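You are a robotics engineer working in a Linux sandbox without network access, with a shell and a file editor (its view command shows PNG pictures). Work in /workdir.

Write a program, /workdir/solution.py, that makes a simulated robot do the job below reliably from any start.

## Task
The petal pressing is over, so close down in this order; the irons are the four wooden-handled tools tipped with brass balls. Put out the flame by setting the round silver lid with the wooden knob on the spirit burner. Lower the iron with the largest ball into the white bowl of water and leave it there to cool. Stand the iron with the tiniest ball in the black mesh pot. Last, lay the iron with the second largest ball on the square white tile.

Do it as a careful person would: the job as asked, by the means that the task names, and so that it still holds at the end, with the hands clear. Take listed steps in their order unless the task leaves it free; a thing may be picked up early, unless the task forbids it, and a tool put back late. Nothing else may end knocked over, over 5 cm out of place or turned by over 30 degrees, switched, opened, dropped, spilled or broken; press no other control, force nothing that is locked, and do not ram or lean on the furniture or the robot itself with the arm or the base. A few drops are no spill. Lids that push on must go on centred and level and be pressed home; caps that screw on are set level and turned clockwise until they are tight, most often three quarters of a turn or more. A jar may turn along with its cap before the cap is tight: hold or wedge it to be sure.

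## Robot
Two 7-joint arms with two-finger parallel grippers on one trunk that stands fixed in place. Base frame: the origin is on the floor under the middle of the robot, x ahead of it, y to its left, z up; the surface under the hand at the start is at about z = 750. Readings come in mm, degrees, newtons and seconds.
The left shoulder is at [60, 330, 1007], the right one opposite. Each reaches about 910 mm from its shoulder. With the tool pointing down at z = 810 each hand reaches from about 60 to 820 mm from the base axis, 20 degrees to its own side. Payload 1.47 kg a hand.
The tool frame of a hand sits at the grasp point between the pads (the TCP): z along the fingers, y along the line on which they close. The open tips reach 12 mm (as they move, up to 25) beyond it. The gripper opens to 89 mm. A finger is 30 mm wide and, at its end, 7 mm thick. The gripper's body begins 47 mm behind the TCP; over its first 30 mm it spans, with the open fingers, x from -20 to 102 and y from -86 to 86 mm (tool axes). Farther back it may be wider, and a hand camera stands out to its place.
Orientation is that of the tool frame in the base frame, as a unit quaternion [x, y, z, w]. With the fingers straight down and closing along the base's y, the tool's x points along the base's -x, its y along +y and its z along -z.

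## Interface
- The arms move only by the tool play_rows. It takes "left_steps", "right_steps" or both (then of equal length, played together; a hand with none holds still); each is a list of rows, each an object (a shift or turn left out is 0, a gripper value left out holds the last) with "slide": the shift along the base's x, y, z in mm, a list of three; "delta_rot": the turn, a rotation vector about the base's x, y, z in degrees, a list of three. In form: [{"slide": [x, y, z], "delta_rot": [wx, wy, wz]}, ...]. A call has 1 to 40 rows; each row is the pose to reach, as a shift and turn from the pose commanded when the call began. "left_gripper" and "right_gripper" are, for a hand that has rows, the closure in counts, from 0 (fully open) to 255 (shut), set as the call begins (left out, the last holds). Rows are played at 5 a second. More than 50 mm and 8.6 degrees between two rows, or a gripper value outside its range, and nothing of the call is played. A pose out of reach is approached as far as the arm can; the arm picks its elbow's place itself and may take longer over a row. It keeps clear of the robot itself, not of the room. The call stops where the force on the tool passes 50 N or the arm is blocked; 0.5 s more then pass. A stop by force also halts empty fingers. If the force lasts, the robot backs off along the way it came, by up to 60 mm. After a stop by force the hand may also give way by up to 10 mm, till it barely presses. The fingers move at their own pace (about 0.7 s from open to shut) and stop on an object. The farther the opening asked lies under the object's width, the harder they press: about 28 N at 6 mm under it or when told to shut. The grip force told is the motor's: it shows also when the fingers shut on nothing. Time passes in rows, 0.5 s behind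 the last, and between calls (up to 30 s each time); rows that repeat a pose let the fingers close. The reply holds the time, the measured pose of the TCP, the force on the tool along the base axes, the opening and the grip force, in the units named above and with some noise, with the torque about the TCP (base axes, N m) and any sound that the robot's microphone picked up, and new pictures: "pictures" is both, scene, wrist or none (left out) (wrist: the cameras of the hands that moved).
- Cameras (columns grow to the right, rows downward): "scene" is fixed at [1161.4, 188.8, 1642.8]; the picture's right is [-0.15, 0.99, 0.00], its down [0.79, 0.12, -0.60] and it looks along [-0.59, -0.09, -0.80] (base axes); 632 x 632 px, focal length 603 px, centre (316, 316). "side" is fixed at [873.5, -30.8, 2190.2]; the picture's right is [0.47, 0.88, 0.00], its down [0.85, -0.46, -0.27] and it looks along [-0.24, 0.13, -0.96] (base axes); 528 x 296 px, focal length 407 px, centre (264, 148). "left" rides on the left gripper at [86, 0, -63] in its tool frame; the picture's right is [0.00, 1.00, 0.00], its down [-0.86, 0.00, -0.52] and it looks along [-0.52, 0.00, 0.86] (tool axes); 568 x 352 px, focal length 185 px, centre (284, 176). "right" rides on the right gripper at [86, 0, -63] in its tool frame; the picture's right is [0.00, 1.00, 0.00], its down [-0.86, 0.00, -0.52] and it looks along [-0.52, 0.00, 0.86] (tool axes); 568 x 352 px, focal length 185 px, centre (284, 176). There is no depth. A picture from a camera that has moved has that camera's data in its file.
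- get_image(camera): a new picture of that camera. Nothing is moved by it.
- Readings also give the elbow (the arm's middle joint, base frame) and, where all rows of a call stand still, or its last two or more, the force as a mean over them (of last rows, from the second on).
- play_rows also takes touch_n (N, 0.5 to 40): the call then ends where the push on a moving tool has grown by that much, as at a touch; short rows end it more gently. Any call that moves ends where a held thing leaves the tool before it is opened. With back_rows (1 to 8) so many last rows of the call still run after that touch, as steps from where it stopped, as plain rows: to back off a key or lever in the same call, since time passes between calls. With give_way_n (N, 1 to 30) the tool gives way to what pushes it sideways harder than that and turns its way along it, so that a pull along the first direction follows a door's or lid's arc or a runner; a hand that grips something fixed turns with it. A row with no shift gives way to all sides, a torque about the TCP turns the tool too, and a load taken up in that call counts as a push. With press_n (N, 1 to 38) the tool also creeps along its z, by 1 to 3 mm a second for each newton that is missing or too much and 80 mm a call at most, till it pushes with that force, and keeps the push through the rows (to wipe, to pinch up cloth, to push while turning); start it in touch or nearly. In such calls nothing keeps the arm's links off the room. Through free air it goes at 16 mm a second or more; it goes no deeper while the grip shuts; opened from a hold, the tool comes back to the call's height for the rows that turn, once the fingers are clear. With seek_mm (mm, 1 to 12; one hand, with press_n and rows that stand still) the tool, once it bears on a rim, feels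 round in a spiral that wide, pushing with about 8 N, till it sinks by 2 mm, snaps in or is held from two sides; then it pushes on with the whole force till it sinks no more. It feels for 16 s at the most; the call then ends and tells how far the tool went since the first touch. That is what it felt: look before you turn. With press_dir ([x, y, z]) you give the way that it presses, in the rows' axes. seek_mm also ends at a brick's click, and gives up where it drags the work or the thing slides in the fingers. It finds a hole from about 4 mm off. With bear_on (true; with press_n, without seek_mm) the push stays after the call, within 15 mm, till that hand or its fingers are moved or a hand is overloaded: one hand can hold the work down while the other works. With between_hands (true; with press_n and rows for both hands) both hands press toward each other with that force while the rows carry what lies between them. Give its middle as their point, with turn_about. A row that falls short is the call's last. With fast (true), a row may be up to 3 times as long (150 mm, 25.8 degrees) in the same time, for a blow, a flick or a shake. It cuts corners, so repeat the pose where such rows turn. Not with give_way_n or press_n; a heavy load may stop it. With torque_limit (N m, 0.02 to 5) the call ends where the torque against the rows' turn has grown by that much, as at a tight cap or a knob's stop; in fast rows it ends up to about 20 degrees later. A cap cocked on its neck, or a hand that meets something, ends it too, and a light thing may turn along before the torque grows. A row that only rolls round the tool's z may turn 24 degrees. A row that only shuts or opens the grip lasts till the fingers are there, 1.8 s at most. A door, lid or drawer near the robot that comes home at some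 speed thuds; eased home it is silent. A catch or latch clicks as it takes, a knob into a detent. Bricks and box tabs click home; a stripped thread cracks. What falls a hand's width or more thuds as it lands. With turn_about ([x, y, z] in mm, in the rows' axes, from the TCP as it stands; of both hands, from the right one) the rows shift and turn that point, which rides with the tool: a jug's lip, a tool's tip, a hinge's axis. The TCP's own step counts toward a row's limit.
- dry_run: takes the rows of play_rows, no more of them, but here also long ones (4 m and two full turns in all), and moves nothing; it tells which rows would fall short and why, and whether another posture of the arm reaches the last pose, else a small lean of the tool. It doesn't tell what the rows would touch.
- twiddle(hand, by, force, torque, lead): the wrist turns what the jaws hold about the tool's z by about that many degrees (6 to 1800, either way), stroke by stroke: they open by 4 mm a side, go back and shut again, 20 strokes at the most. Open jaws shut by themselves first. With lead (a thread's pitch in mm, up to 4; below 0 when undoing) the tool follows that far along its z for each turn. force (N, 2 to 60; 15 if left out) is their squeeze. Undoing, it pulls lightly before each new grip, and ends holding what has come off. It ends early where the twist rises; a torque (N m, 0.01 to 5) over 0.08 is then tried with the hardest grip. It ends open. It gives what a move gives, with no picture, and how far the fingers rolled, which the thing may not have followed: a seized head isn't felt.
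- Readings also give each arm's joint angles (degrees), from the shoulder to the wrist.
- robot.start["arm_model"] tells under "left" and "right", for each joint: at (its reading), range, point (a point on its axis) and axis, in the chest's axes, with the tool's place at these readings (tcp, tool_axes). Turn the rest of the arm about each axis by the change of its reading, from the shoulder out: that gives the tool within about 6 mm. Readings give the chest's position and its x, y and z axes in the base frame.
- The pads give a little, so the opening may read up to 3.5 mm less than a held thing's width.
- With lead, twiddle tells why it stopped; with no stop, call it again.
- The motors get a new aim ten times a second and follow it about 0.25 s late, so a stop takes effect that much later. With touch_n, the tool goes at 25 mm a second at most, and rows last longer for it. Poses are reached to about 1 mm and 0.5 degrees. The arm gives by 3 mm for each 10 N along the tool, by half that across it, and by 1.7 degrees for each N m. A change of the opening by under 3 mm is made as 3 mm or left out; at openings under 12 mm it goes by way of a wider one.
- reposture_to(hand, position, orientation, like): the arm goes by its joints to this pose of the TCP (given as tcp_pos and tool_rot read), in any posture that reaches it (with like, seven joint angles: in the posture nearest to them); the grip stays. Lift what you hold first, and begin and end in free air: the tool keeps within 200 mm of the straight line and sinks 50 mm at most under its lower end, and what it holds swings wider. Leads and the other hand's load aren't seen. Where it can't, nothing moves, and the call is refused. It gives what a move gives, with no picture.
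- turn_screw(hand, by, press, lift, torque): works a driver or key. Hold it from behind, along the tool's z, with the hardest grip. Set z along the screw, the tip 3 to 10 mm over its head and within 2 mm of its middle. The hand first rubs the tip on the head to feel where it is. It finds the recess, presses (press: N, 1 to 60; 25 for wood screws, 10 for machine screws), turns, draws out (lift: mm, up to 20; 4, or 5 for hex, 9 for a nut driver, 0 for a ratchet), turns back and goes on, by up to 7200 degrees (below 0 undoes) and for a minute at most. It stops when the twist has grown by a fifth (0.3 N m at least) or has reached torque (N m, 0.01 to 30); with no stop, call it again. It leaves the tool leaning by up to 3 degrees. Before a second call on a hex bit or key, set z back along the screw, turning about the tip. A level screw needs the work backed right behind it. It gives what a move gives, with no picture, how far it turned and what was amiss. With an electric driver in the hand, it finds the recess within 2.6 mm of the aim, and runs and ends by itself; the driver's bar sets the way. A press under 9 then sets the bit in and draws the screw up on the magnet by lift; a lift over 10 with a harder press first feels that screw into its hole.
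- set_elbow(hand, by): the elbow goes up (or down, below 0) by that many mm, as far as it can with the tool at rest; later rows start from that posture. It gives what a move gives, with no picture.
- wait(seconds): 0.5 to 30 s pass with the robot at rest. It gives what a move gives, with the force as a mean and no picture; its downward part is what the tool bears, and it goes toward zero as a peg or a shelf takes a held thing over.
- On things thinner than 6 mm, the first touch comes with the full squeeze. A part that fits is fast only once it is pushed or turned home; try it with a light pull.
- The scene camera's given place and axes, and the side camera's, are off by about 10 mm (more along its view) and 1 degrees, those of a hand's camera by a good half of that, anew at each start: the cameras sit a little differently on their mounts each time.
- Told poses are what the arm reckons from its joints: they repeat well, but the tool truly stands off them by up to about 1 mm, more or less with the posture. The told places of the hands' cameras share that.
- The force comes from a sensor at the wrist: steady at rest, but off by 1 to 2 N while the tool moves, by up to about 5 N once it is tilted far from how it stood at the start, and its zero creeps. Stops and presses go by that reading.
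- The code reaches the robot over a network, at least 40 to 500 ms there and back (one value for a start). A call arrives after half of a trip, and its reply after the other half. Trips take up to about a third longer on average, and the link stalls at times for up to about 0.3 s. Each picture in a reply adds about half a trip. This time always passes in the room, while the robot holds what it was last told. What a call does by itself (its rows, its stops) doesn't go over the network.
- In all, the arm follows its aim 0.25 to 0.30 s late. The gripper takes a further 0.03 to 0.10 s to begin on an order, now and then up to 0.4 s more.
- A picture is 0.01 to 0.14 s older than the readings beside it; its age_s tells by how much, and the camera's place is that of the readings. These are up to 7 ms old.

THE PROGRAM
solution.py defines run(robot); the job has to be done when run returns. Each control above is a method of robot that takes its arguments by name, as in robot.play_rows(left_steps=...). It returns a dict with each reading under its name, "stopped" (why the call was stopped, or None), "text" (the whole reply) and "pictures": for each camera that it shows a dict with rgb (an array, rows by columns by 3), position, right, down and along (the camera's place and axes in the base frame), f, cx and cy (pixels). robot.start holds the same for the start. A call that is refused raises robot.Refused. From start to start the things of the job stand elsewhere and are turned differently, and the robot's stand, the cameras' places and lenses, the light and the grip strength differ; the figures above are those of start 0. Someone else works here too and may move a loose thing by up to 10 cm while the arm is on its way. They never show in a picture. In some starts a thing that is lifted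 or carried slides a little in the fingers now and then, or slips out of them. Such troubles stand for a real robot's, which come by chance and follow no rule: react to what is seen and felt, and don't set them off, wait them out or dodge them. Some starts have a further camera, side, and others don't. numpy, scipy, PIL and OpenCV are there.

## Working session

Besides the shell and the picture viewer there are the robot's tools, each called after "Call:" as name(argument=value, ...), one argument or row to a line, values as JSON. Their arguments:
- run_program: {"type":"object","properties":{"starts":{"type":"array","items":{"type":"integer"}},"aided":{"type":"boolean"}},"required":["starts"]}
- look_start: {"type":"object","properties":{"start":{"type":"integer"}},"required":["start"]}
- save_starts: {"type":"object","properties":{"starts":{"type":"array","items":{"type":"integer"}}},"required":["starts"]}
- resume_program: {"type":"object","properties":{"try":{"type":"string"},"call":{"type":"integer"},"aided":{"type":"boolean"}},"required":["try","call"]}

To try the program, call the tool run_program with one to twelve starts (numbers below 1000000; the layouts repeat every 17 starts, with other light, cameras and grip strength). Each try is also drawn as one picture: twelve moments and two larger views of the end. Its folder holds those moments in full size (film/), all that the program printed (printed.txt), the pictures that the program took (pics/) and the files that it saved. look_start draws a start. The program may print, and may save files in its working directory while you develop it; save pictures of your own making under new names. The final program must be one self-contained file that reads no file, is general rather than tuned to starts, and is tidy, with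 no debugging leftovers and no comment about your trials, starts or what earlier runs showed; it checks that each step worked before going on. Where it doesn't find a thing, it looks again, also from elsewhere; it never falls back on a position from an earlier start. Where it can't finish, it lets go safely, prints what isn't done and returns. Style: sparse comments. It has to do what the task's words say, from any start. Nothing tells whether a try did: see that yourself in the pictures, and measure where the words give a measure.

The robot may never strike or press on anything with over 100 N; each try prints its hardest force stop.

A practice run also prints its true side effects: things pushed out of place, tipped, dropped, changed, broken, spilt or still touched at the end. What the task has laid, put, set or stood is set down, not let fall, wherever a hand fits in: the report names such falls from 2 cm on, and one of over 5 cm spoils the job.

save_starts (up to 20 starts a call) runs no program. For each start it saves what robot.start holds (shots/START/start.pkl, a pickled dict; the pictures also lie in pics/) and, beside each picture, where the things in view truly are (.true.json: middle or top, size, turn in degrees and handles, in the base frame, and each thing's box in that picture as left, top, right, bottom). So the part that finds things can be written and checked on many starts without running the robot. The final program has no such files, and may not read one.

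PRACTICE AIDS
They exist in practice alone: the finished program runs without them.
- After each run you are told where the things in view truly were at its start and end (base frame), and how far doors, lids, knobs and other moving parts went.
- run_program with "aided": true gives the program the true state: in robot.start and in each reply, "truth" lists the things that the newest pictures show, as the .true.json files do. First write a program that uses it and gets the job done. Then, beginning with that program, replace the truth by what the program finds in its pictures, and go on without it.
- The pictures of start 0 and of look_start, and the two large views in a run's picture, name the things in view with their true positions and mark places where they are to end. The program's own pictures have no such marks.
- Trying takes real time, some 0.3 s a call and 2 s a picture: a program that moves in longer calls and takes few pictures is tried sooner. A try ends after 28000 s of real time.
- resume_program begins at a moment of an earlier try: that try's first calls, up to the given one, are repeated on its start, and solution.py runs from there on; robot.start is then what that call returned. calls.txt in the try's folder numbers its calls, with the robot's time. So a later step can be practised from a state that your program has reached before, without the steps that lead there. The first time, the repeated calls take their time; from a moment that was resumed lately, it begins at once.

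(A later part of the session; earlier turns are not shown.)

```bash
cd /workdir && python3 - <<'E'
import re
s=open('endcheck.py').read()
a=s.index('G = {'); b=s.index('Z=[')
G='''G = {700200:[(453,-210),(491,-13),(800,191),(480,171)],700201:[(438,-175),(537,-4),(782,-135),(521,197)],700202:[(400,-272),(501,-102),(864,-183),(488,99)],700203:[(452,-149),(552,22),(797,-181),(537,223)],700204:[(431,-210),(533,-39),(898,87),(519,162)],700205:[(411,-215),(511,-44),(776,64),(497,157)],700206:[(457,-281),(557,-109),(878,-39),(540,92)],700207:[(384,-174),(467,-3),(818,-170),(467,199)],700208:[(415,-200),(494,-10),(755,-8),(515,169)],700209:[(370,-142),(460,32),(758,-10),(438,234)],700210:[(375,-292),(475,-122),(808,-147),(459,79)],700211:[(442,-237),(524,-57),(850,-21),(490,141)]}
'''
s=s[:a]+G+s[b:].replace('014','019')
open('endcheck19.py','w').write(s)
E
python3 endcheck19.py; md5sum runs/019_start700200/solution.py solution.py; grep -nE "open\(|imwrite|imread|DEBUG|truth|pickle" solution.py
```

```text
ee0a05736549613fd56ba3e736638048  runs/019_start700200/solution.py
ee0a05736549613fd56ba3e736638048  solution.py
```

View /workdir/v/end019.png

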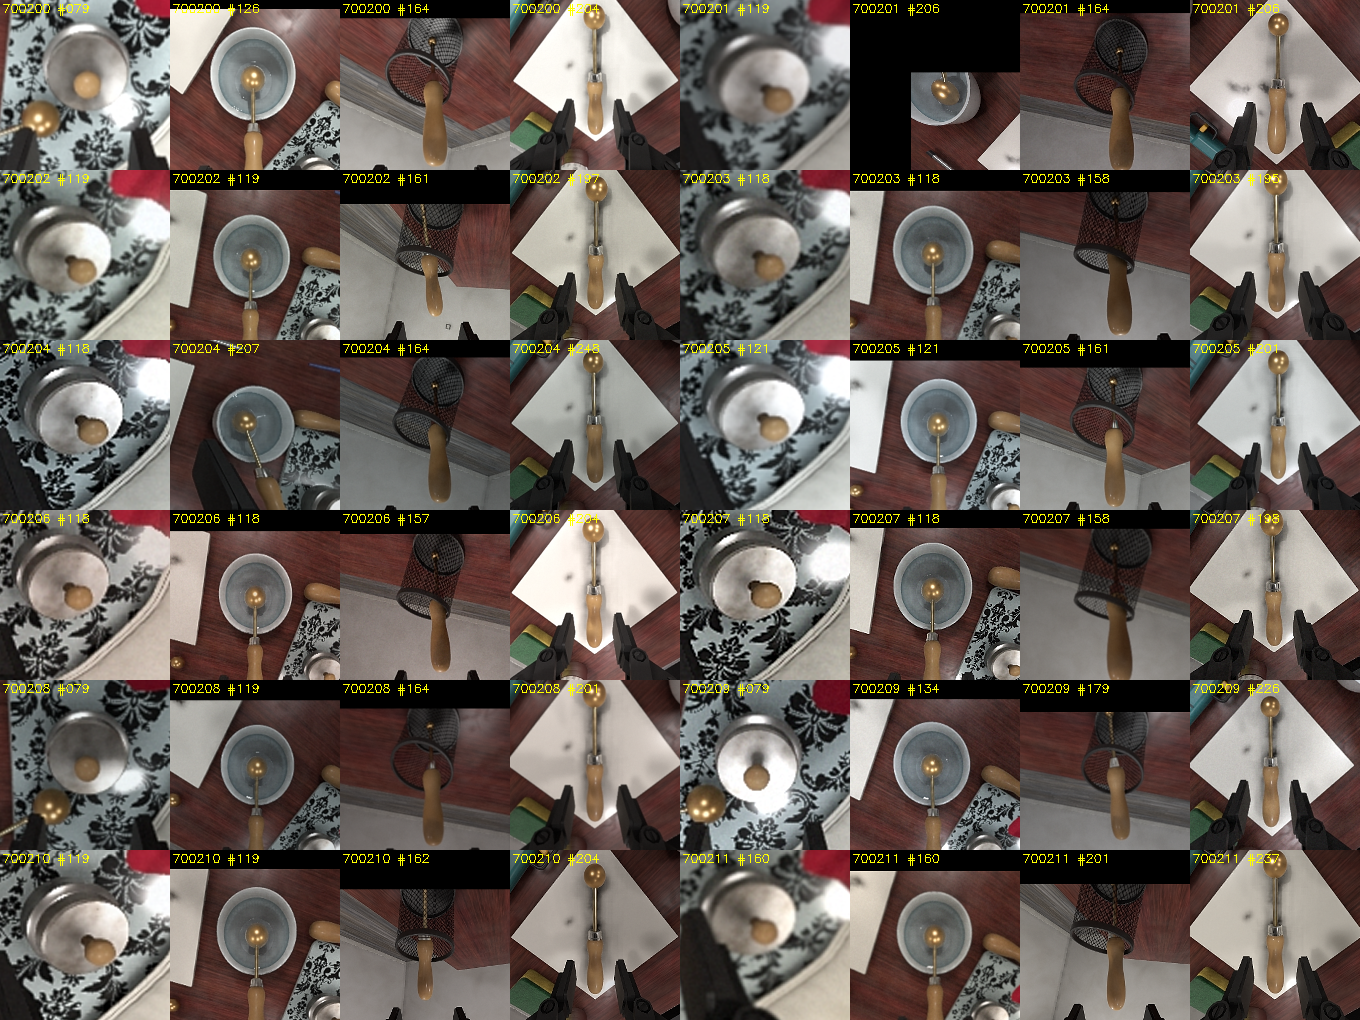

